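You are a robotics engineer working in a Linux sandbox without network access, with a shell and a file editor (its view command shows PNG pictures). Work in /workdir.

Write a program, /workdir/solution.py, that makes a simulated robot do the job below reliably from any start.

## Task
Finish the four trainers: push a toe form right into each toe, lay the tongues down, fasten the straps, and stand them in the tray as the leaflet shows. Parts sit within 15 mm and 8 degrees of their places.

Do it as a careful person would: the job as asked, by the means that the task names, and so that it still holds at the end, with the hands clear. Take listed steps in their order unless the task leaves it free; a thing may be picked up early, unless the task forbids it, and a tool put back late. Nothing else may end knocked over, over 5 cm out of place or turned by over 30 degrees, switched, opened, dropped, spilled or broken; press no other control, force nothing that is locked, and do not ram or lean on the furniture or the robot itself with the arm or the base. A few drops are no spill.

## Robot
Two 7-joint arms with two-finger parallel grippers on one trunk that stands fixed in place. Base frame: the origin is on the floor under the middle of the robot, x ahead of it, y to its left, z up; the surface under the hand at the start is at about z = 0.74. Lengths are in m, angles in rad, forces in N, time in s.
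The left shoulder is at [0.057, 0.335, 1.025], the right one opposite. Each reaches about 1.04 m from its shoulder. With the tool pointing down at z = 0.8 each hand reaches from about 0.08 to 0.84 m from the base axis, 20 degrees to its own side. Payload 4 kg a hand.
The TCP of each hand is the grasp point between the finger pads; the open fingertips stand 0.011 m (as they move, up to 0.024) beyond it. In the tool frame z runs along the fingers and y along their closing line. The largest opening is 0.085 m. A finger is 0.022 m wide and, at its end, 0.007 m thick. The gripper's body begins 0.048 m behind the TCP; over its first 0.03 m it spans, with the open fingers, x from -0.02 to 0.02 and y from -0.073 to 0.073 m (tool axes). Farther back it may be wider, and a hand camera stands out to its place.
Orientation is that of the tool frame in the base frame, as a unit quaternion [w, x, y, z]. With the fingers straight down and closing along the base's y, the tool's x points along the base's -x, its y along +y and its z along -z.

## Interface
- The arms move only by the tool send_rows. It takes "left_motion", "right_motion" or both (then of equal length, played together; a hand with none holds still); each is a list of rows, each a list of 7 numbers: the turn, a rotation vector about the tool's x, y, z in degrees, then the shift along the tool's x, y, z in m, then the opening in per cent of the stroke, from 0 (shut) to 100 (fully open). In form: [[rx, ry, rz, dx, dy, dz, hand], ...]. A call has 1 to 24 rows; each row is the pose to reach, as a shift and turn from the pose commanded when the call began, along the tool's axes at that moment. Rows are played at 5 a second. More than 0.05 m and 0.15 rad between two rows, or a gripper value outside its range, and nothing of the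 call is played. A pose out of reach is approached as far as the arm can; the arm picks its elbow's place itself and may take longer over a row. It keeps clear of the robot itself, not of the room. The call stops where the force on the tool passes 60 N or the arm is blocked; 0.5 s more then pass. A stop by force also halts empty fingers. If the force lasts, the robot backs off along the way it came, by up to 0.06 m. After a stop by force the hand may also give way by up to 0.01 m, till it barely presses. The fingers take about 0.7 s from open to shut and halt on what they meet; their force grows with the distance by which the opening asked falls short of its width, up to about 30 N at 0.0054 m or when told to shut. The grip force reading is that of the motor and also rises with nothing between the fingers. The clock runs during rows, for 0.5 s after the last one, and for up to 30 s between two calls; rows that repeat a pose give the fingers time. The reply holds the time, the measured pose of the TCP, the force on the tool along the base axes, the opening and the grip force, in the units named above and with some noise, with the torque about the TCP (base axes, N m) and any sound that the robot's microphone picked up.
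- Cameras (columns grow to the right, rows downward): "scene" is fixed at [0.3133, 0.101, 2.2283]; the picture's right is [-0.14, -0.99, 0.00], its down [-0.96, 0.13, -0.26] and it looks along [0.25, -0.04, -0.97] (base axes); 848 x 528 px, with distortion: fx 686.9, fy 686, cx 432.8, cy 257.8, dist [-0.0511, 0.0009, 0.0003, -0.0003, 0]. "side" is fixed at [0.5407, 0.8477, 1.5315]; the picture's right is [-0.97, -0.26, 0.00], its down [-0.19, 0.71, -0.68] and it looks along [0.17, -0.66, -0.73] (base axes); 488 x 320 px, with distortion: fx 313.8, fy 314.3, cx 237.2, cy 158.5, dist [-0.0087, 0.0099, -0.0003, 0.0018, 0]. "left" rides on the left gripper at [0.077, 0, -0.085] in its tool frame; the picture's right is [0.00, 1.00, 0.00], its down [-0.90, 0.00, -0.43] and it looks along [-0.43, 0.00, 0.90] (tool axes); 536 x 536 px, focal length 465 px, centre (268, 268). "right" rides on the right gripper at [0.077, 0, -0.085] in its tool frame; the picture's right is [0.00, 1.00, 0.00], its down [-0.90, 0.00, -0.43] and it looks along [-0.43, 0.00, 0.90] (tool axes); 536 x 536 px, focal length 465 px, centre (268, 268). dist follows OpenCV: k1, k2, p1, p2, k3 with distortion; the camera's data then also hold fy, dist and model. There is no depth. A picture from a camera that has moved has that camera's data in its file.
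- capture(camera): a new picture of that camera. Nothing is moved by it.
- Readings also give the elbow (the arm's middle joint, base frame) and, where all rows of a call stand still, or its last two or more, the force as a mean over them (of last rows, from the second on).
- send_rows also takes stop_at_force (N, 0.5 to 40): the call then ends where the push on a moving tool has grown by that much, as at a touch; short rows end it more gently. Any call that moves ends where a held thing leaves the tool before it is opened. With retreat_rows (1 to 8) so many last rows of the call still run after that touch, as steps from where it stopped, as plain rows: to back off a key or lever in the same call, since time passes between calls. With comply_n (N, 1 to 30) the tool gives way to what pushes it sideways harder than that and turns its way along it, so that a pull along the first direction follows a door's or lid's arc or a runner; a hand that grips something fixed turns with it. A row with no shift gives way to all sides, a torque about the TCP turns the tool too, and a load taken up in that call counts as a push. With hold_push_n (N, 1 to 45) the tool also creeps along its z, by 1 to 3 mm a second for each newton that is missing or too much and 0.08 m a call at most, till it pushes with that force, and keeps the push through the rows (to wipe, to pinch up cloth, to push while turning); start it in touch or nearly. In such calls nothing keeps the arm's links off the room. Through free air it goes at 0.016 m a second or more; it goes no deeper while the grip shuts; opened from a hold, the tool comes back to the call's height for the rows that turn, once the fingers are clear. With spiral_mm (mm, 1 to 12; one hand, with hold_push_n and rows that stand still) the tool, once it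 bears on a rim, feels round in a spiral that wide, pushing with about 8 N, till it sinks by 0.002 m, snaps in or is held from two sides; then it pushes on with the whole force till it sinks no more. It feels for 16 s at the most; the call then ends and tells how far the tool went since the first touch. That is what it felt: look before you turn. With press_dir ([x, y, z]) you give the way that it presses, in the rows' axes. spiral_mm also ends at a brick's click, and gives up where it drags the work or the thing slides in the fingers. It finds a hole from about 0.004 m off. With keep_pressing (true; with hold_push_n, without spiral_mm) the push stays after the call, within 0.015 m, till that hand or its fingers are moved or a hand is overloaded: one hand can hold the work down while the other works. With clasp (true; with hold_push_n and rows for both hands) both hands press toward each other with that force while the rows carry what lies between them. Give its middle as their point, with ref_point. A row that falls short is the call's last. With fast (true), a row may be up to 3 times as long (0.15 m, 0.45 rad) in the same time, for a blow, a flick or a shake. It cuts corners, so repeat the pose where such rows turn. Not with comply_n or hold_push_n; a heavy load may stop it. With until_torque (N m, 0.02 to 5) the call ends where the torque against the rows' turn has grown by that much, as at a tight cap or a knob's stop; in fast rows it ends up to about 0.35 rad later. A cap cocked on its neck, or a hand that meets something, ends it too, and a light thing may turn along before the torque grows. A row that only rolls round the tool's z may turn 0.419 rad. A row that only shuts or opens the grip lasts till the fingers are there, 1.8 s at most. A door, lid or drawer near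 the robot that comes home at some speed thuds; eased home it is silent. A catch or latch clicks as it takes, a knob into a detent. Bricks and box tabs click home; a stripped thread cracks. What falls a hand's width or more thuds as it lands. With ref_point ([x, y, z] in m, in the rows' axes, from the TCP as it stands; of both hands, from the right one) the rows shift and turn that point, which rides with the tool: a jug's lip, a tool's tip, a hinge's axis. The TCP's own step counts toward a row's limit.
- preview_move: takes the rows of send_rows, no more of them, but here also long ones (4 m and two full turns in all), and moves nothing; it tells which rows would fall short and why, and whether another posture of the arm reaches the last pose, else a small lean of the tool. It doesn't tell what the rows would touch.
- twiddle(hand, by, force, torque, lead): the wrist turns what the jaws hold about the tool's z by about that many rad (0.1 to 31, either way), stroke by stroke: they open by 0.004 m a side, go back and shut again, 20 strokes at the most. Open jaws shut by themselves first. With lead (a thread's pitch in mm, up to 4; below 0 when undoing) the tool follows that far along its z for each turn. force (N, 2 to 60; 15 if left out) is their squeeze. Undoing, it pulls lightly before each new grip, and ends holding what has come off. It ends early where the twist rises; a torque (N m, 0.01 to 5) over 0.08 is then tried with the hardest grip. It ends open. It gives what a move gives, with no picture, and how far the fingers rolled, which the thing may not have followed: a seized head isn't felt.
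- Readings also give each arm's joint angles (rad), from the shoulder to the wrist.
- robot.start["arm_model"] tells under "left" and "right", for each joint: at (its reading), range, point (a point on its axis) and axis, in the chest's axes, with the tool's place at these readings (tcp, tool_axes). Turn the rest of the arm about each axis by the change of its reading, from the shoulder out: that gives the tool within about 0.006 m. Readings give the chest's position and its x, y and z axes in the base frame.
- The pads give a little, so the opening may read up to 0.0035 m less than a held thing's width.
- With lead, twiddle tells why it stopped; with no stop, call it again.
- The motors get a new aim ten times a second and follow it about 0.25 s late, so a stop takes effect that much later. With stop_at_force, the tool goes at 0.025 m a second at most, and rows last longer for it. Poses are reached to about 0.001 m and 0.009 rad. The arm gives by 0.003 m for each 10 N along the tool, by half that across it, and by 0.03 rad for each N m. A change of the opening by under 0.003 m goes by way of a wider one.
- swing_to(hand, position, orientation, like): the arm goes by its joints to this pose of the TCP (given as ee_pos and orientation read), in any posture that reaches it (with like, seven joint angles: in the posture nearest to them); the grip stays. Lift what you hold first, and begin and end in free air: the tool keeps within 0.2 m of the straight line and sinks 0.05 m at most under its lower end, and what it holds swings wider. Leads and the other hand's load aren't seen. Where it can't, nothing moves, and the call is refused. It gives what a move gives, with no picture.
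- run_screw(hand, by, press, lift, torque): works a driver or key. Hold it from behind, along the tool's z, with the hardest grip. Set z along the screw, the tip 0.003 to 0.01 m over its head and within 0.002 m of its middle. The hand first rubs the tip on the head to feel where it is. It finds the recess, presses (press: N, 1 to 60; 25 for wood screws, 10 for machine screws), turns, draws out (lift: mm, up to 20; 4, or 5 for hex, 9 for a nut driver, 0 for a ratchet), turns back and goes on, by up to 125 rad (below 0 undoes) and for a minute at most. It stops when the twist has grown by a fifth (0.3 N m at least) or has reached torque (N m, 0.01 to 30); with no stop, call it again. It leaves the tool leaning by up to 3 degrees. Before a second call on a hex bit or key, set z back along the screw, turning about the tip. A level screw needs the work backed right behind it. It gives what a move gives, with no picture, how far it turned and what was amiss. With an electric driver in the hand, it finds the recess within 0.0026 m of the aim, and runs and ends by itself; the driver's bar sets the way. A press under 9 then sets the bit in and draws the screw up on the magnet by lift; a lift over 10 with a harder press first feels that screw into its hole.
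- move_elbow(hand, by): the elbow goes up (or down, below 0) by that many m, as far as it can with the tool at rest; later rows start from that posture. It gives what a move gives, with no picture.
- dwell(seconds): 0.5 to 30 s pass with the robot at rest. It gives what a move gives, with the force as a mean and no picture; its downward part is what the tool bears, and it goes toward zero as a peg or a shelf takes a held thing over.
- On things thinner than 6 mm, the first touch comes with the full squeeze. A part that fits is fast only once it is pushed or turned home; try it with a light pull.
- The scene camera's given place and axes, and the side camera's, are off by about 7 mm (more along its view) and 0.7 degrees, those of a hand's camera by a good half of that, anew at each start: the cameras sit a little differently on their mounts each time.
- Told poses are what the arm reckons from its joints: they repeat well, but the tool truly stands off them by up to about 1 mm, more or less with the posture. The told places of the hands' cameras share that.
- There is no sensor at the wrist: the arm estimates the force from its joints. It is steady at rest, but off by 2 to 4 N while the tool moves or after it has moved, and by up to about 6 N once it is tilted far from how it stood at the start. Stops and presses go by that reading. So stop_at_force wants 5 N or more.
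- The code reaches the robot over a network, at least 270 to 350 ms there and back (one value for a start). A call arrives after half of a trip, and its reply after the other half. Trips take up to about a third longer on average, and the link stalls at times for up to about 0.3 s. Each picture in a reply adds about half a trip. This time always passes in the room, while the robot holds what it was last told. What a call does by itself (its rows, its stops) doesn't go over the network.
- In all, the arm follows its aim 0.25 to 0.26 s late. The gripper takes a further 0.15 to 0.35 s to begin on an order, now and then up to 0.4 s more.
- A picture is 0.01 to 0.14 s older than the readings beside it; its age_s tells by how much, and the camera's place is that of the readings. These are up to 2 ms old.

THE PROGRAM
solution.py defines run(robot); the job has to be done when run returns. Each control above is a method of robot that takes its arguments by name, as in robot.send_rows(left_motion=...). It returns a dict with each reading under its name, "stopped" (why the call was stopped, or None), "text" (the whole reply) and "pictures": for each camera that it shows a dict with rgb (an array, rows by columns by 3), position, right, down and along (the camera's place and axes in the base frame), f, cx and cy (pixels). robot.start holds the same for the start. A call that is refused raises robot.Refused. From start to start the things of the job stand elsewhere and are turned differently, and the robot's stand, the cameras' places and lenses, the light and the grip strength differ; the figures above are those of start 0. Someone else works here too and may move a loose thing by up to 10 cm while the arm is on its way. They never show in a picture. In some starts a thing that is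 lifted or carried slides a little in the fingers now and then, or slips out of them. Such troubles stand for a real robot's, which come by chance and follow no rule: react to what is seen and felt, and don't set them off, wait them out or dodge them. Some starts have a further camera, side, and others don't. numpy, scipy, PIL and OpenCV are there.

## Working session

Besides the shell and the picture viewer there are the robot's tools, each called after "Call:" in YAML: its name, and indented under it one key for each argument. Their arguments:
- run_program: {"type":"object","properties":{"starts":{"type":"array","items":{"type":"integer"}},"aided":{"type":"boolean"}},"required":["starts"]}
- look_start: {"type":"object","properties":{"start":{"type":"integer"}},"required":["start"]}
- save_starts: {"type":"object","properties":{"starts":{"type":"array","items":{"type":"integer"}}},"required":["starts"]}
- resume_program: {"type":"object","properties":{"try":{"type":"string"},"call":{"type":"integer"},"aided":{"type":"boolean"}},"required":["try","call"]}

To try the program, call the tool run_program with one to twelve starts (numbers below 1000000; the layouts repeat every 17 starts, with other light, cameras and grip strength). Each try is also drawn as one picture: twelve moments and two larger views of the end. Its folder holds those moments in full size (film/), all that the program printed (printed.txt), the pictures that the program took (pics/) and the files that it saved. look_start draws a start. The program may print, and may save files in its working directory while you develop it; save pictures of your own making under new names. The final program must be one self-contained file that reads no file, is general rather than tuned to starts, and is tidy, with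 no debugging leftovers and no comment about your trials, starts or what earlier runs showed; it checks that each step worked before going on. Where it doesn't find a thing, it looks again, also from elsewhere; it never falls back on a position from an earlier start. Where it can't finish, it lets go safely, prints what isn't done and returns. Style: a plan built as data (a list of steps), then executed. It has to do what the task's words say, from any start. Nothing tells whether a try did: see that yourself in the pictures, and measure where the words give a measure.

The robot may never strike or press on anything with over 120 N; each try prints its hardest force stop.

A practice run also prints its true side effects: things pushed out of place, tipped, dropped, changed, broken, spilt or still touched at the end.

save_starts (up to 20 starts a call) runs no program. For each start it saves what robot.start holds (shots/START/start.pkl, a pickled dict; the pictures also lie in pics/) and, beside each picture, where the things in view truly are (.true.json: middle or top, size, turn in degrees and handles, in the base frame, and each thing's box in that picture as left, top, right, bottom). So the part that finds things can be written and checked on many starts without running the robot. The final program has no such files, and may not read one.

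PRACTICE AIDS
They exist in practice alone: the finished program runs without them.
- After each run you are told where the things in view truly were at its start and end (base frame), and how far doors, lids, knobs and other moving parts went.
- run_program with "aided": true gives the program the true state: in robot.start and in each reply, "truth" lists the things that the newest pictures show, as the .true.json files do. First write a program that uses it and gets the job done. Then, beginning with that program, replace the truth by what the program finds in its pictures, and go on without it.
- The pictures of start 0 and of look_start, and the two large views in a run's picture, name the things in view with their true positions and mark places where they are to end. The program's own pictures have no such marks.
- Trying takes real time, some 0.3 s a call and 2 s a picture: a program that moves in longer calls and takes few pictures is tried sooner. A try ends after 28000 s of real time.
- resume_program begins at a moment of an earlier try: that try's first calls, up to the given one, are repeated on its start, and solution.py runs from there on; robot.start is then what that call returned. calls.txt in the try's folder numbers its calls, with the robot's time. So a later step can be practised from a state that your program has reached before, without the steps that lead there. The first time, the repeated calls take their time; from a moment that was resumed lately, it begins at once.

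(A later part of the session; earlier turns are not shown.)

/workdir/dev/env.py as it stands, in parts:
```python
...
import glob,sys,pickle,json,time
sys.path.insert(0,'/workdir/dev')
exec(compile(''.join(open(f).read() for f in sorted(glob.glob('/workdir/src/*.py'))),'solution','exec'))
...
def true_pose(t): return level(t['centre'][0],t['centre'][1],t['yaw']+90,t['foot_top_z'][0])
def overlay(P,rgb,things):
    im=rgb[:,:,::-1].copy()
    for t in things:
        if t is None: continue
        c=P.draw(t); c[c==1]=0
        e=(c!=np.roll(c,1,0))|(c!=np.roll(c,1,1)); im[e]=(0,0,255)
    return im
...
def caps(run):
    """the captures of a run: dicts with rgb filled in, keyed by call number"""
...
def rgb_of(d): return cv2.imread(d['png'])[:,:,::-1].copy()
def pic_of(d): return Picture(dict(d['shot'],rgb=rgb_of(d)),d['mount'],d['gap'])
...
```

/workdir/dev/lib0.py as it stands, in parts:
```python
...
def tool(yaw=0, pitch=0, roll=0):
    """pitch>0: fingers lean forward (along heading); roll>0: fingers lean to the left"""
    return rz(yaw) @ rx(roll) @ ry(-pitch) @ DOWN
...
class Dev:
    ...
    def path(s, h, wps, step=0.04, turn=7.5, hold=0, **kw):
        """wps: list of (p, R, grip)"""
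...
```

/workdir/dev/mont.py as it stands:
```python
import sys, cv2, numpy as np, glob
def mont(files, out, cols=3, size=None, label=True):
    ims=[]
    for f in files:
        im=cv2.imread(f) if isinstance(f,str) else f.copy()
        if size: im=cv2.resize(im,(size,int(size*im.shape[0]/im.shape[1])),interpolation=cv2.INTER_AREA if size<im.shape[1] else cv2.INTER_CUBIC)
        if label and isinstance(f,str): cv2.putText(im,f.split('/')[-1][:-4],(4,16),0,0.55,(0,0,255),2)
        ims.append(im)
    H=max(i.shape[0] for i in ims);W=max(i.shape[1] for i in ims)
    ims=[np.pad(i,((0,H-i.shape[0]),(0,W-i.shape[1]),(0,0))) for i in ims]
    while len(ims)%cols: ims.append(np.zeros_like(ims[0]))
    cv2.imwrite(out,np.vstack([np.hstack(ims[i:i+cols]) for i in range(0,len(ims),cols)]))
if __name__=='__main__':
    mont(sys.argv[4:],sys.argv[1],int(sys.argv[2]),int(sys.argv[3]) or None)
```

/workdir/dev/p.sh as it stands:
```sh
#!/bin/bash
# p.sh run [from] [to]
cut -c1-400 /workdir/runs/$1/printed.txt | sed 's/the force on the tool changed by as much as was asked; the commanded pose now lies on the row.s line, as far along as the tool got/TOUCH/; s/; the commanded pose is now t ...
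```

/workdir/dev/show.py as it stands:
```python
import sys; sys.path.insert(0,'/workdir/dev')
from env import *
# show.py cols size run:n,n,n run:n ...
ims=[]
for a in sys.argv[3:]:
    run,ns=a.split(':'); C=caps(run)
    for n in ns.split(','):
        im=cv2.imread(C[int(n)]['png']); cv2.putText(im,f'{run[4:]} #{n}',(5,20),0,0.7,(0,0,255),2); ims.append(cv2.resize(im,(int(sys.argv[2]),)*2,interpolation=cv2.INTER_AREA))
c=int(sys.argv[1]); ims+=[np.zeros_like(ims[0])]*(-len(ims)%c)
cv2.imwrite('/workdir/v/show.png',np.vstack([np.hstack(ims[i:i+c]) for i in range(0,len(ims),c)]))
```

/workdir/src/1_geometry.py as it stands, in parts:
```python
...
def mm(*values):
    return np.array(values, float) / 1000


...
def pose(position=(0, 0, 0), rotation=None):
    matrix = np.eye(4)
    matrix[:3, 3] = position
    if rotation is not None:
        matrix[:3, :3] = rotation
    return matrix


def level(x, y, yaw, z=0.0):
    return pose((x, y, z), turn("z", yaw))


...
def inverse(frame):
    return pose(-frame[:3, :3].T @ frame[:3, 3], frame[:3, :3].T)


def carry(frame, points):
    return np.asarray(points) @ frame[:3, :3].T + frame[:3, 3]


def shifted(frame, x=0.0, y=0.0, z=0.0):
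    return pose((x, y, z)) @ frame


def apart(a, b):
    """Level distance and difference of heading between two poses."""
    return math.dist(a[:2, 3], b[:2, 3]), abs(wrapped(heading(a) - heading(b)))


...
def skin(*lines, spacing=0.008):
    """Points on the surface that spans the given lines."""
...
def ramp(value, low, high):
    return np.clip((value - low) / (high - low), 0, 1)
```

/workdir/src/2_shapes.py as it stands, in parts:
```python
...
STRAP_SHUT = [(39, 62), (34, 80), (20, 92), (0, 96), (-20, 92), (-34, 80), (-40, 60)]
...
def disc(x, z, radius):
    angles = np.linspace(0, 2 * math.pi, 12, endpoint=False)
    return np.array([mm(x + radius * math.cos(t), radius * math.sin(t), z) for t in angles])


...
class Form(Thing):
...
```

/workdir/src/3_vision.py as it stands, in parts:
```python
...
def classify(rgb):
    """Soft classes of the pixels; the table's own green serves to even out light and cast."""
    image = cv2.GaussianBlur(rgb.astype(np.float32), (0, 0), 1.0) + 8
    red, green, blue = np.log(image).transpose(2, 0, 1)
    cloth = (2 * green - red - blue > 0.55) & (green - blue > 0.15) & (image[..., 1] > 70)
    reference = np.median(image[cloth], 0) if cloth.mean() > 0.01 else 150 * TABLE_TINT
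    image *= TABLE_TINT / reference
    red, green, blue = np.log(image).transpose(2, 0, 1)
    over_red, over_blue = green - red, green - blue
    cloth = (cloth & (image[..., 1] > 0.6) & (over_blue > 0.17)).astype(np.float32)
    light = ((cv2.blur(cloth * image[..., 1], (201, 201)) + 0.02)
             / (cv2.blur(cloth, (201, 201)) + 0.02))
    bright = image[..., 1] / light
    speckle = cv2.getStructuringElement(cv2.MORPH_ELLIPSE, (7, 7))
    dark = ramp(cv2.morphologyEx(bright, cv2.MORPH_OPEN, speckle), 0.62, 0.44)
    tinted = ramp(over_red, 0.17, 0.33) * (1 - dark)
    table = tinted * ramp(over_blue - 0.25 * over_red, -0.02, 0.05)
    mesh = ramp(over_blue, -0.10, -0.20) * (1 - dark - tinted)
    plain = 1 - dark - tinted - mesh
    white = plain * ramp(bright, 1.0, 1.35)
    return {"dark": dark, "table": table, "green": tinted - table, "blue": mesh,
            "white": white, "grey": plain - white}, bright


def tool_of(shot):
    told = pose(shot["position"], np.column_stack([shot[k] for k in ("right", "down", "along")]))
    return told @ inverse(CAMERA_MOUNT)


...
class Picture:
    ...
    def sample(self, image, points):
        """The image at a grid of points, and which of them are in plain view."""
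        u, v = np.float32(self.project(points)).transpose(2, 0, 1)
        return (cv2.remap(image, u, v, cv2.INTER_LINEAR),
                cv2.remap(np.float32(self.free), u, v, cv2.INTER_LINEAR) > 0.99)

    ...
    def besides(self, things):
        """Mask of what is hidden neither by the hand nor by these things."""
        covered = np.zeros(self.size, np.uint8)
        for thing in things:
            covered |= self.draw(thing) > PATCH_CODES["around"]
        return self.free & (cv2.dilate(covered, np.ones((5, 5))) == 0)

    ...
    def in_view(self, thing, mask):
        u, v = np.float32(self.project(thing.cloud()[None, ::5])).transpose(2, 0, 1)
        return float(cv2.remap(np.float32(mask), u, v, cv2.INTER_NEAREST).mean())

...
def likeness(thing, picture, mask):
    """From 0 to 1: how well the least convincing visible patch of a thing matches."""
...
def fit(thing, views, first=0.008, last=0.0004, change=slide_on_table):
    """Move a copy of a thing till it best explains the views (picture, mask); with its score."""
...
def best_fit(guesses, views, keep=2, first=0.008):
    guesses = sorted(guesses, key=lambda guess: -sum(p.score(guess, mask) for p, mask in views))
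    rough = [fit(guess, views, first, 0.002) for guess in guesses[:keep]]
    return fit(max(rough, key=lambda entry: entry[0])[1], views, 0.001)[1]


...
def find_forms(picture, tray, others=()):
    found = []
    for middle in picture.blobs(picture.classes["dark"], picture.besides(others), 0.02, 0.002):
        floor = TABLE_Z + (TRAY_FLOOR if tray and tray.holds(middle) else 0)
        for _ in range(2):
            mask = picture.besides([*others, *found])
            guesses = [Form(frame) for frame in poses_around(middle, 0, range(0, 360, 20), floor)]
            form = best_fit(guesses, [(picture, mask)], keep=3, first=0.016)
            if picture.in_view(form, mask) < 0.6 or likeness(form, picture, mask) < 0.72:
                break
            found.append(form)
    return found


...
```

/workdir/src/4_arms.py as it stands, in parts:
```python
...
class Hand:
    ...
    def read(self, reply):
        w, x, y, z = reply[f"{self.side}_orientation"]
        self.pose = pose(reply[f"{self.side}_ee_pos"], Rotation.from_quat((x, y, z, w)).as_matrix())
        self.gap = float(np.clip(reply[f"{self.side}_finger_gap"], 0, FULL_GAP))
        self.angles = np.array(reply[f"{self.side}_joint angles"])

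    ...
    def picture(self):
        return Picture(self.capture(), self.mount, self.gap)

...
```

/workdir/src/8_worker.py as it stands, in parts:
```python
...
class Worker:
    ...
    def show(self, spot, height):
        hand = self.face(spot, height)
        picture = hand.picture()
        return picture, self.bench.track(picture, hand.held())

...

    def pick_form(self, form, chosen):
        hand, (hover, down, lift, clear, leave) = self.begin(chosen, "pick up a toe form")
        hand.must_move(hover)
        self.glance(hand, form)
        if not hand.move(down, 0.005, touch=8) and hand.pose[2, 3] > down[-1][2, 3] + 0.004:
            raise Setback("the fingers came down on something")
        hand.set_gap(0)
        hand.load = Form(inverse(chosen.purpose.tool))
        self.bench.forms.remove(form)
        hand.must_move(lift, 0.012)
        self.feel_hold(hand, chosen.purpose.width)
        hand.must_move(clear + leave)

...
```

View /workdir/v/lay.png

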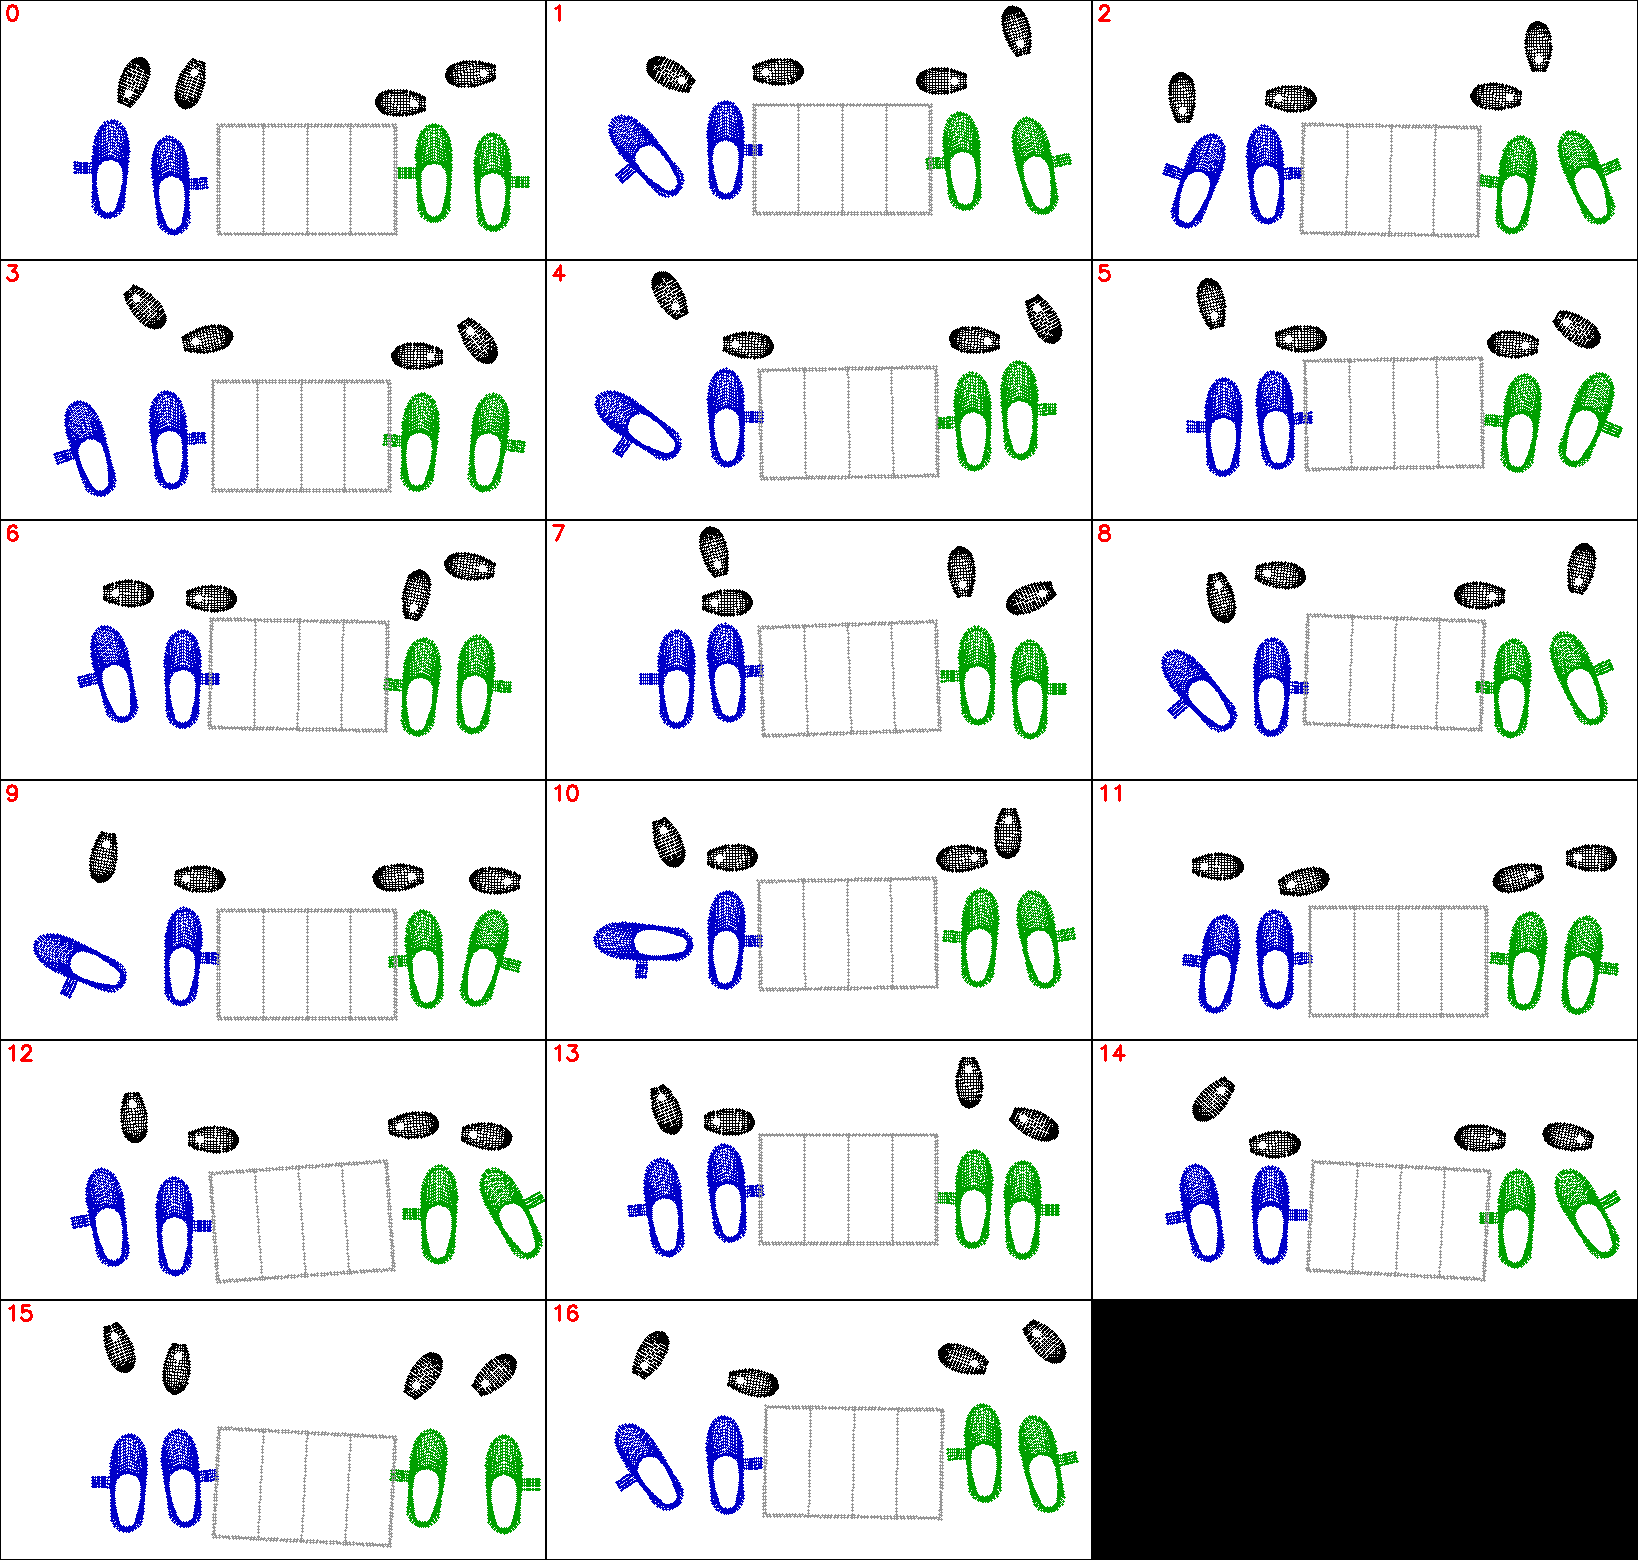

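```bash
cd /workdir && for s in 1 6 7 12; do echo == $s; dev/p.sh 009_start$s | grep -E "saw (blue|green).*form" | cut -c1-130 | awk '!seen[$3 $4 $(NF-4) $(NF-5)]++' | head -12; dev/p.sh 009_start$s | grep -E "TRUE MOVE" | grep -vE "tilt [0-9]$|tilt 1[0-9]$" | cut -c1-140 | head -5; done
```

```text
== 1
  #42 saw blue right (0.705,0.562,40) err(-2.4,-0.8,-0.6) T/S [60.0, 86.3] form [-8. -2. 57.] tilt 17
  #53 saw blue right (0.713,0.570,39) err(-2.8,-0.2,0.1) T/S [60.0, 87.2] form [40. -1. 43.] tilt 0
  #138 saw green right (0.694,-0.190,4) err(-1.4,0.1,-0.3) T/S [60.0, 86.2] form [-1. -2. 54.] tilt 15
  #149 saw green right (0.710,-0.190,1) err(-0.4,-0.7,-0.2) T/S [60.0, 86.5] form [38. -1. 43.] tilt 0
  #219 saw blue right (0.713,0.570,39) err(-2.6,-0.6,-0.0) T/S [-0.0, 87.3] form [41. -2. 43.] tilt 0
== 6
== 7
  #44 saw blue right (0.701,0.490,-1) err(1.4,0.1,-0.7) T/S [60.0, 86.2] form [-11.  -1.  57.] tilt 18
  #55 saw blue right (0.707,0.491,-1) err(1.4,-0.2,-0.3) T/S [60.0, 86.4] form [50. -0. 43.] tilt 1
  #122 saw blue left (0.752,0.373,8) err(0.7,1.1,0.1) T/S [60.0, 88.0] form [-28.  -0.  80.] tilt 24
  #134 saw blue left (0.790,0.386,9) err(0.2,1.1,-0.2) T/S [59.9, 88.0] form [-29.  -5.  67.] tilt 35
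== 12
  #62 saw blue right (0.659,0.545,9) err(0.4,0.8,0.3) T/S [60.0, 86.2] form [-8. -6. 50.] tilt 16
  #74 saw blue right (0.696,0.550,9) err(0.0,-0.3,-0.1) T/S [60.0, 86.4] form [-10.  -6.  50.] tilt 17
  #166 saw blue left (0.638,0.383,1) err(0.5,-0.3,0.3) T/S [60.0, 86.3] form [-1.  6. 48.] tilt 14
  #177 saw blue left (0.643,0.383,1) err(0.9,0.3,0.3) T/S [60.0, 86.6] form [51. -1. 43.] tilt 1
  #205 saw green right (0.667,-0.246,-1) err(1.0,-0.7,-0.5) T/S [60.0, 86.2] form [-8. -1. 57.] tilt 17
  #216 saw green right (0.680,-0.245,-2) err(0.5,-0.2,0.0) T/S [60.0, 86.4] form [41. -2. 43.] tilt 0
  #307 saw blue right (0.696,0.550,9) err(-0.0,0.2,0.1) T/S [-0.0, 86.5] form [-9. -6. 50.] tilt 17
  #484 saw blue left (0.638,0.235,4) err(0.2,0.1,0.4) z0.745 tilt0 T/S [-0.0, -0.0] form [50. -1. 48.] tilt 1
```

```bash
cd /workdir && python3 dev/show.py 3 536 009_start1:42,53,219 009_start7:55,122,134 009_start12:62,177,484
```

```text
(no output)
```

View /workdir/v/show.png

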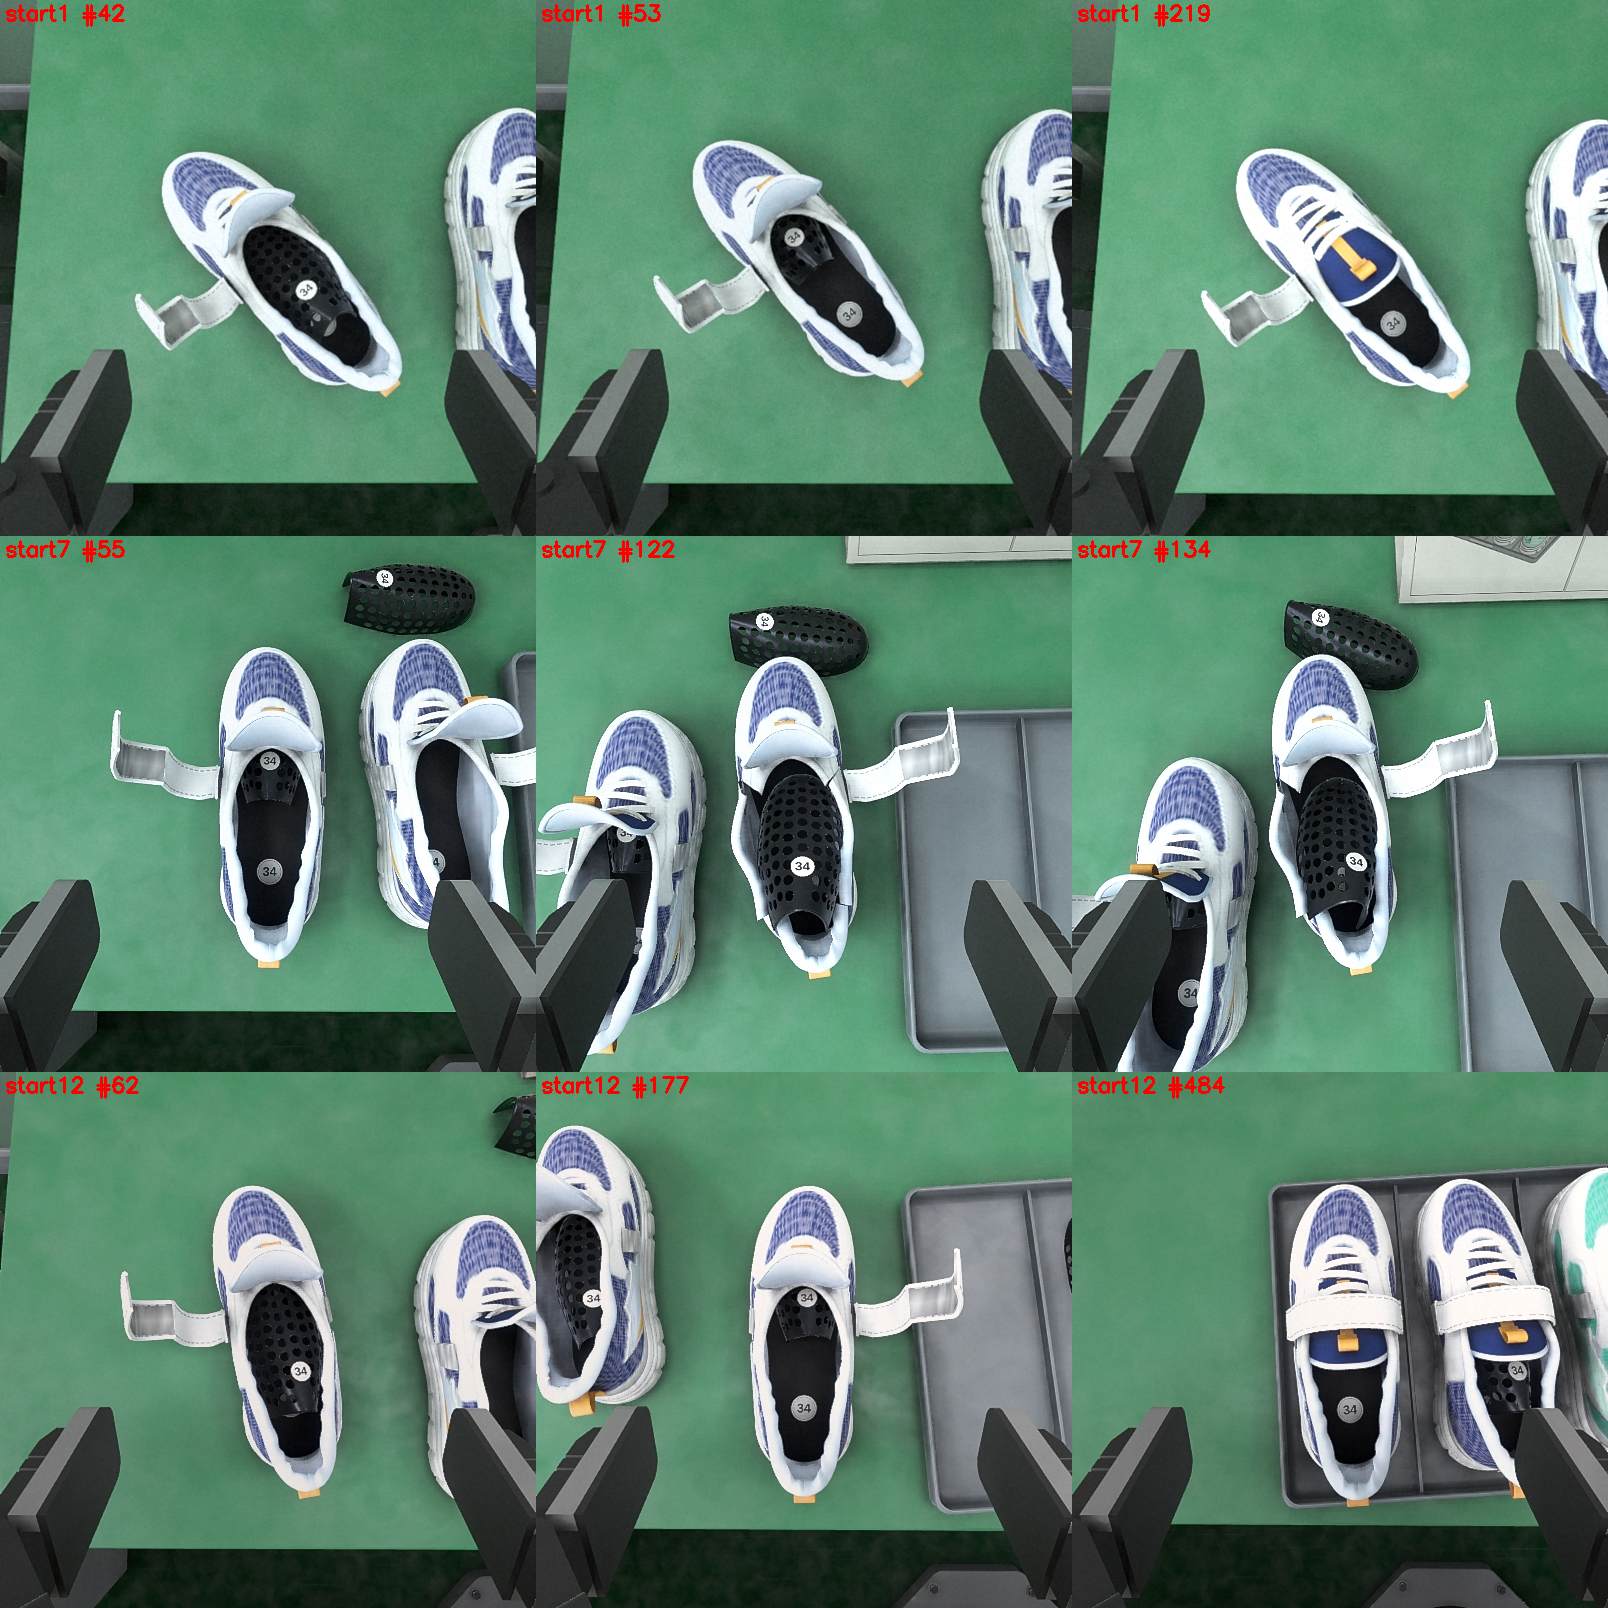

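```bash
cd /workdir && cat > dev/t_glance.py <<'EOF'
import sys; sys.path.insert(0,'/workdir/dev')
from env import *
rng=np.random.default_rng(0)
ims=[]
for run in sys.argv[1:]:
    for n,d in caps(run).items():
        if not d['tag'].startswith('glance'): continue
        P=pic_of(d); things=[globals()[k](**v) for k,v in d['things']]
        loose=[t for t in things if isinstance(t,(Shoe,Form))]
        kind=Form if ('pick_form' in d['tag'].split('<')[1] or 'nudge' in d['tag']) else Shoe
        th=min((t for t in loose if isinstance(t,kind)),key=lambda t:math.dist(t.pose[:2,3],P.tool[:2,3]))
        held=[Form(P.tool@d['load'][1]['pose'])] if d['load'] else []
        mask=P.besides([t for t in loose if t is not th]+held)
        f=fit(th,[(P,mask)],0.004)[1]
        o=f"{run[9:]} {n:3d} {d['tag'].split('<')[1][:9]:9s} {d['tag'].split('<')[2][:6]:6s} iv{P.in_view(th,mask):.2f} L{likeness(th,P,mask):.2f} d{apart(f.pose,th.pose)[0]*1000:.0f},{apart(f.pose,th.pose)[1]:.0f} |"
        for off in (0.012,0.03,0.08):
            a=rng.uniform(0,6.28); t2=replace(th,pose=shifted(th.pose,off*math.cos(a),off*math.sin(a))); f=fit(t2,[(P,mask)],0.004)[1]
            o+=f" L{likeness(t2,P,mask):.2f} d{apart(f.pose,t2.pose)[0]*1000:.0f}"
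        print(o); ims.append(cv2.resize(overlay(P,rgb_of(d),[th]),(268,268),interpolation=cv2.INTER_AREA)); cv2.putText(ims[-1],str(n),(5,20),0,0.7,(0,0,255),2)
ims=ims[:30]; ims+=[np.zeros_like(ims[0])]*(-len(ims)%6)
cv2.imwrite('/workdir/v/show.png',np.vstack([np.hstack(ims[i:i+6]) for i in range(0,len(ims),6)]))
EOF
python3 dev/t_glance.py 009_start12
```

```text
12  28 pick_form stage_ iv1.00 L0.84 d0,1 | L0.62 d12 L0.34 d30 L0.24 d25
12  45 pick_form fetch_ iv1.00 L0.56 d0,0 | L0.49 d12 L0.27 d15 L0.03 d43
12  54 put_form_ fill   iv0.26 L0.88 d1,1 | L0.71 d10 L0.08 d28 L0.00 d9
12  66 stroke    fill   iv0.44 L0.86 d2,0 | L0.29 d13 L0.06 d29 L0.26 d13
12  82 pick_form stage_ iv1.00 L0.87 d1,1 | L0.67 d12 L0.37 d31 L0.24 d18
12  99 pick_form fetch_ iv1.00 L0.95 d1,1 | L0.62 d12 L0.47 d28 L0.27 d65
12 115 pick_form stage_ iv1.00 L0.85 d2,2 | L0.78 d10 L0.42 d30 L0.00 d150
12 131 pick_form stage_ iv1.00 L0.93 d1,0 | L0.61 d12 L0.56 d29 L0.08 d80
12 149 pick_form fetch_ iv1.00 L0.94 d0,1 | L0.70 d12 L0.44 d14 L0.29 d11
12 158 put_form_ fill   iv0.26 L0.88 d2,0 | L0.66 d12 L0.14 d31 L0.00 d8
12 170 stroke    fill   iv0.44 L0.88 d4,2 | L0.19 d13 L0.03 d27 L0.00 d68
12 188 pick_form fetch_ iv1.00 L0.94 d1,0 | L0.61 d11 L0.56 d4 L0.04 d37
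12 197 put_form_ fill   iv0.25 L0.86 d1,0 | L0.81 d12 L0.11 d32 L0.04 d35
12 209 stroke    fill   iv0.43 L0.88 d1,1 | L0.32 d15 L0.11 d29 L0.16 d8
12 222 move_shoe make_r iv0.61 L0.82 d2,1 | L0.85 d10 L0.22 d29 L0.00 d76
12 239 pick_form stage_ iv1.00 L0.88 d0,0 | L0.68 d12 L0.60 d30 L0.00 d27
12 253 pick_form stage_ iv1.00 L0.87 d1,0 | L0.57 d12 L0.61 d29 L0.53 d18
12 269 pick_form stage_ iv1.00 L0.92 d1,1 | L0.72 d12 L0.52 d30 L0.00 d79
12 285 pick_form stage_ iv1.00 L0.90 d1,1 | L0.68 d11 L0.52 d30 L0.00 d48
12 300 stroke    lay_to iv0.39 L0.96 d1,2 | L0.58 d11 L0.28 d31 L0.00 d80
12 313 stroke    lay_to iv0.39 L0.97 d1,1 | L0.69 d11 L0.00 d27 L0.00 d80
12 327 stroke    lay_to iv0.36 L0.96 d3,3 | L0.72 d14 L0.28 d28 L0.00 d79
12 340 stroke    lay_to iv0.36 L0.96 d4,3 | L0.61 d11 L0.00 d33 L0.00 d76
12 354 stroke    fasten iv0.50 L0.77 d2,1 | L0.53 d11 L0.32 d31 L0.91 d29
12 367 stroke    fasten iv0.94 L0.82 d1,0 | L0.68 d11 L0.29 d31 L0.06 d79
12 381 stroke    fasten iv0.92 L0.81 d1,1 | L0.62 d12 L0.39 d30 L0.00 d80
12 409 move_shoe put_in iv0.80 L0.73 d3,1 | L0.28 d15 L0.24 d27 L0.00 d81
12 456 move_shoe put_in iv0.86 L0.74 d3,1 | L0.28 d10 L0.14 d27 L0.00 d81
12 474 move_shoe put_in iv0.86 L0.78 d3,0 | L0.29 d9 L0.15 d31 L0.00 d39
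```

View /workdir/v/show.png

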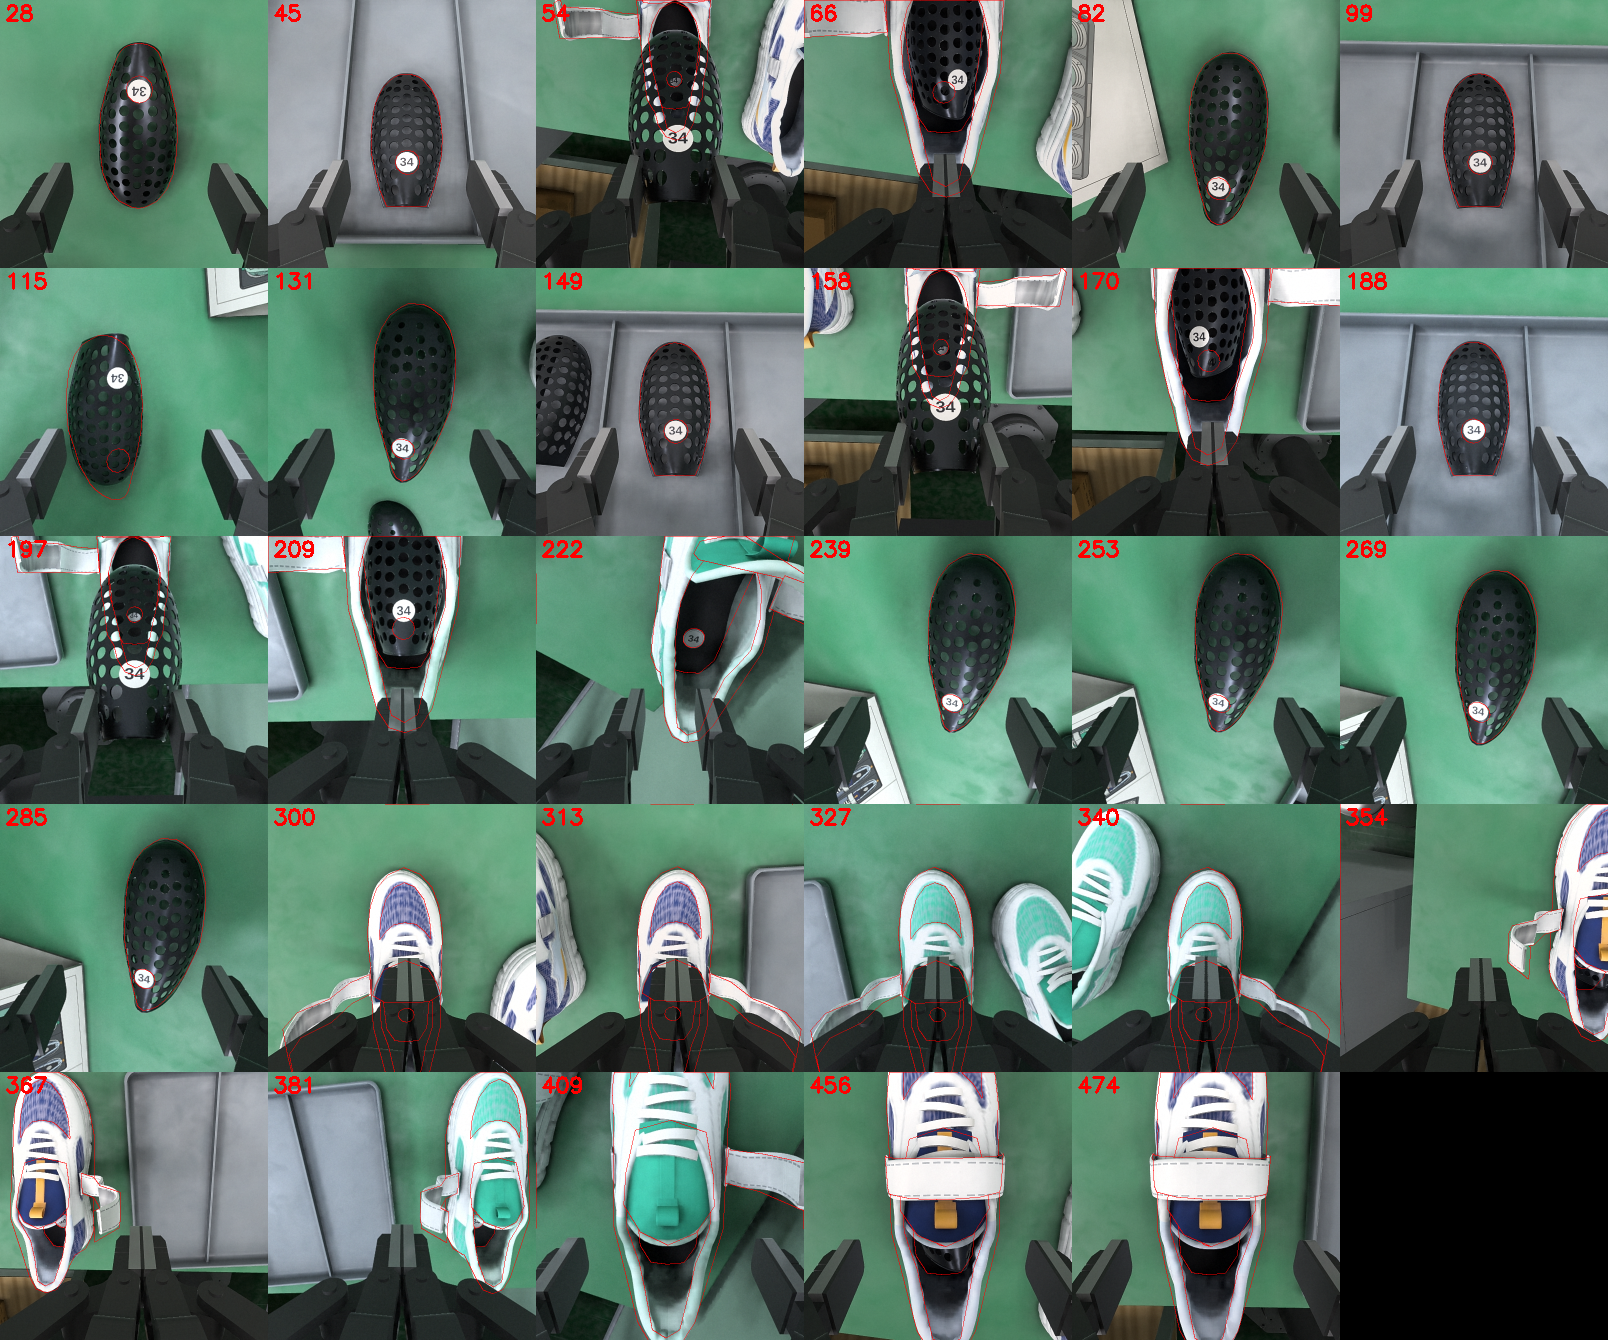

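```bash
cd /workdir && python3 - <<'EOF'
import re
p='src/3_vision.py'; s=open(p).read()
s=s.replace('''    return {"dark": dark, "table": table, "green": tinted - table, "blue": mesh,
            "white": white, "grey": plain - white}, bright
''','''    return {"dark": dark, "table": table, "green": tinted - table, "blue": mesh,
            "white": white, "grey": plain - white,
            "dyed": ramp(np.maximum(green, blue) - red, 0.25, 0.45)}, bright
''')
s=s.replace('''            form = best_fit(guesses, [(picture, mask)], keep=3, first=0.016)
''','''            form = best_fit(guesses, [(picture, mask)], keep=3, first=0.016)
            form = best_fit([form, Form(form.pose @ level(0, 0, 180))], [(picture, mask)])
''')
s+='''

def find_disc(picture, shoe, xs, ys, z, radius):
    """The x of a light disc on black among those places in a shoe (all in mm), or None."""
    places = mm(*itertools.product(xs, ys, [z]))
    light = np.float32(ramp(picture.bright, 0.35, 0.6))
    inside, outside = (picture.sample(light, carry(shoe.pose, places[:, None] + disc(0, 0, size)))[0]
                       for size in (0.8 * radius, 1.3 * radius))
    contrast = inside.mean(1) - outside.mean(1)
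    if DEBUG: print('%.2f'%contrast.max(), (1000*places[contrast.argmax(), :2]).round(), end=' ')
    return 1000 * places[contrast.argmax(), 0] if contrast.max() > 0.55 else None


def form_shortfall(picture, shoe):
    """By how many mm the sticker of a shoe's form is short of its place; None in an empty shoe."""
    sticker = find_disc(picture, shoe, range(-25, 28), range(-12, 13), 61.5, 8)
    label = find_disc(picture, shoe, range(-68, -51), range(-7, 8), 24, 9.8)
    if sticker is not None:
        return 19 - sticker
    return math.inf if label is None else None


def closures(picture, shoe):
    """Whether a shoe's tongue lies down and its strap runs across it, as seen from above."""
    def share(name, *lines):
        return picture.sample(picture.classes[name],
                              carry(shoe.pose, skin(*lines, spacing=0.002))[None])[0].mean()

    tongue = share("dyed", *(mm((x, -12, z), (x, 12, z)) for x, z in ((-15, 94), (-25, 100))))
    strap = share("white", *(mm(*((x, shoe.side * y, z) for y, z in STRAP_SHUT[2:6]))
                             for x in (-3, 7)))
    if DEBUG: print('T%.2f S%.2f'%(tongue,strap), end=' ')
    return tongue > 0.5, tongue > 0.5 and strap > 0.8
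'''
open(p,'w').write(s)
EOF
cat > dev/t_inspect.py <<'EOF'
import sys; sys.path.insert(0,'/workdir/dev')
import env
from env import *
env.DEBUG=True
seen=set()
for run in sys.argv[1:]:
    for n,d in caps(run).items():
        if not d['tag'].startswith('look_at') or d['load'] or 'fetch' in d['tag']: continue
        cam=tool_of(d['shot'])@d['mount']
        if not 0.36<cam[2,3]-0.74<0.46: continue
        things=[globals()[k](**v) for k,v in d['things']]
        loose=[t for t in things if isinstance(t,(Shoe,Form))]
        aimed=cam[:3,3]+cam[:3,2]*0.34
        th=min((t for t in loose if isinstance(t,Shoe)),key=lambda t:math.dist(t.pose[:2,3],aimed[:2]))
        name=str(th); T=[t for t in d['truth'] if t['name']==name]
        if not T: continue
        TP=true_pose(T[0]); ts=[round(k['now']) for part in('tongue','strap') for k in d['truth'] if k['name']==name[:-7]+part]
        f=[tuple((carry(inverse(TP),f['centre'])*1000).round()[[0,2]].tolist()) for f in d['truth'] if f['name']=='toe form' and math.dist(f['centre'],T[0]['centre'])<0.075]
        key=(run,name,tuple(t//20 for t in ts),tuple(round(x[0]/5) for x in f))
        if key in seen: continue
        seen.add(key); P=pic_of(d)
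        th.pose=TP; th=fit(th,[(P,P.besides([t for t in loose if t is not th]))],0.004)[1]
        print(run[9:],n,name[:7],ts,f,end=' | '); a=closures(P,th); b=None if a[0] else form_shortfall(P,th); print(int(a[0]),int(a[1]),b)
EOF
python3 dev/t_inspect.py 009_start1 009_start6 009_start7 009_start12
```

```text
1 19 blue ri [60, 86] [] | T0.00 S0.26 0.14 [26. 12.] 1.00 [-60.  -2.] 0 0 None
1 42 blue ri [60, 86] [(-8.0, 57.0)] | T0.00 S0.25 0.16 [-24.  -3.] 0.62 [-60.   0.] 0 0 None
1 53 blue ri [60, 87] [(40.0, 43.0)] | T0.00 S0.36 0.98 [ 9. -2.] 1.00 [-60.  -2.] 0 0 10.0
1 55 blue le [60, 86] [] | T0.00 S0.34 0.11 [ 26. -12.] 1.00 [-61.   1.] 0 0 None
1 115 green r [60, 86] [] | T0.00 S0.34 0.10 [ 27. -10.] 1.00 [-60.  -2.] 0 0 None
1 138 green r [60, 86] [(-1.0, 54.0)] | T0.00 S0.34 0.88 [-25.  -3.] 0.91 [-61.  -2.] 0 0 44.0
1 149 green r [60, 86] [(38.0, 43.0)] | T0.00 S0.47 0.95 [ 7. -1.] 1.00 [-60.  -2.] 0 0 12.0
1 151 green l [60, 86] [] | T0.00 S0.35 0.11 [ 27. -12.] 1.00 [-61.   0.] 0 0 None
1 219 blue ri [0, 87] [(41.0, 43.0)] | T0.49 S0.44 0.39 [-14.  -6.] 1.00 [-61.  -2.] 0 0 None
1 232 blue le [0, 86] [] | T0.48 S0.50 0.51 [-13.   1.] 1.00 [-60.   0.] 0 0 None
1 246 green r [0, 87] [(38.0, 43.0)] | T1.00 S0.35 1 0 None
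1 259 green l [0, 86] [] | T1.00 S0.35 1 0 None
1 273 blue ri [0, 0] [(40.0, 43.0)] | T0.49 S1.00 0.47 [-14.  -5.] 1.00 [-61.  -1.] 0 0 None
1 297 green r [0, 0] [(38.0, 43.0)] | T1.00 S1.00 1 1 None
6 19 blue ri [60, 86] [] | T0.00 S0.33 0.11 [27. 12.] 1.00 [-61.  -1.] 0 0 None
6 86 blue le [60, 86] [] | T0.00 S0.35 0.14 [ 27. -12.] 1.00 [-61.   1.] 0 0 None
6 138 green r [60, 86] [] | T0.00 S0.35 0.14 [27. 12.] 0.98 [-60.  -1.] 0 0 None
6 164 green l [60, 86] [] | T0.00 S0.36 0.14 [ 27. -12.] 1.00 [-60.   1.] 0 0 None
6 202 blue ri [0, 86] [] | T0.46 S0.49 0.52 [-13.  -3.] 1.00 [-60.  -1.] 0 0 None
6 215 blue le [0, 86] [] | T0.45 S0.51 0.42 [-13.   2.] 1.00 [-60.   1.] 0 0 None
6 229 green r [0, 86] [] | T1.00 S0.36 1 0 None
6 242 green l [0, 86] [] | T1.00 S0.39 1 0 None
7 21 blue ri [60, 86] [] | T0.00 S0.34 0.09 [ 26. -11.] 1.00 [-61.  -2.] 0 0 None
7 44 blue ri [60, 86] [(-11.0, 57.0)] | T0.01 S0.34 0.14 [ 26. -11.] 0.14 [-61.   0.] 0 0 inf
7 55 blue ri [60, 86] [(50.0, 43.0)] | T0.00 S0.36 0.65 [18.  0.] 1.00 [-61.  -1.] 0 0 1.0
7 57 blue le [60, 86] [] | T0.00 S0.36 0.15 [ 27. -12.] 1.00 [-61.   0.] 0 0 None
7 120 blue le [60, 88] [(-28.0, 80.0)] | T0.00 S0.19 0.19 [8. 2.] 0.30 [-59.   0.] 0 0 inf
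7 161 green r [60, 86] [] | T0.00 S0.35 0.09 [26. 12.] 1.00 [-61.  -1.] 0 0 None
7 187 green l [60, 86] [] | T0.00 S0.37 0.10 [ 27. -12.] 1.00 [-61.   0.] 0 0 None
7 225 blue ri [0, 86] [(50.0, 43.0)] | T0.45 S0.51 0.57 [-13.  -2.] 1.00 [-59.  -2.] 0 0 32.0
7 238 blue le [0, 88] [(-29.0, 67.0)] | T0.61 S0.24 1 0 None
7 252 green r [0, 86] [] | T1.00 S0.38 1 0 None
7 265 green l [0, 86] [] | T1.00 S0.39 1 0 None
7 279 blue ri [0, 0] [(50.0, 43.0)] | T0.42 S1.00 0.61 [-13.  -1.] 1.00 [-59.  -2.] 0 0 32.0
12 22 blue ri [60, 86] [] | T0.00 S0.33 0.11 [ 27. -11.] 1.00 [-61.  -2.] 0 0 None
12 62 blue ri [60, 86] [(-8.0, 50.0)] | T0.00 S0.34 0.10 [ 26. -11.] 0.25 [-59.  -3.] 0 0 inf
12 76 blue le [60, 86] [] | T0.00 S0.35 0.10 [27. 10.] 1.00 [-61.   0.] 0 0 None
12 166 blue le [60, 86] [(-1.0, 48.0)] | T0.00 S0.35 0.24 [-25.   9.] 0.71 [-62.   1.] 0 0 None
12 177 blue le [60, 87] [(51.0, 43.0)] | T0.00 S0.39 0.65 [18. -2.] 1.00 [-60.   0.] 0 0 1.0
12 180 green r [60, 86] [] | T0.00 S0.35 0.10 [26. 12.] 1.00 [-60.  -1.] 0 0 None
12 205 green r [60, 86] [(-8.0, 57.0)] | T0.00 S0.35 0.20 [-23.  -1.] 0.59 [-62.  -1.] 0 0 None
12 216 green r [60, 86] [(41.0, 43.0)] | T0.00 S0.47 0.98 [ 9. -2.] 0.99 [-61.  -2.] 0 0 10.0
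12 218 green l [60, 86] [] | T0.00 S0.32 0.10 [26. 10.] 0.98 [-59.   0.] 0 0 None
12 307 blue ri [0, 86] [(-9.0, 50.0)] | T0.47 S0.48 0.46 [-12.  -3.] 0.25 [-59.  -5.] 0 0 inf
12 320 blue le [0, 87] [(51.0, 43.0)] | T0.43 S0.55 0.35 [-13.   1.] 1.00 [-61.   0.] 0 0 None
12 334 green r [0, 86] [(41.0, 43.0)] | T1.00 S0.38 1 0 None
12 347 green l [0, 82] [] | T1.00 S0.36 1 0 None
12 361 blue ri [0, 0] [(-9.0, 50.0)] | T0.45 S1.00 0.49 [-12.  -2.] 0.26 [-59.  -5.] 0 0 inf
12 374 blue le [0, 0] [(51.0, 43.0)] | T0.45 S1.00 0.40 [-12.   1.] 1.00 [-61.   2.] 0 0 None
12 388 green r [0, 0] [(41.0, 43.0)] | T1.00 S1.00 1 1 None
```

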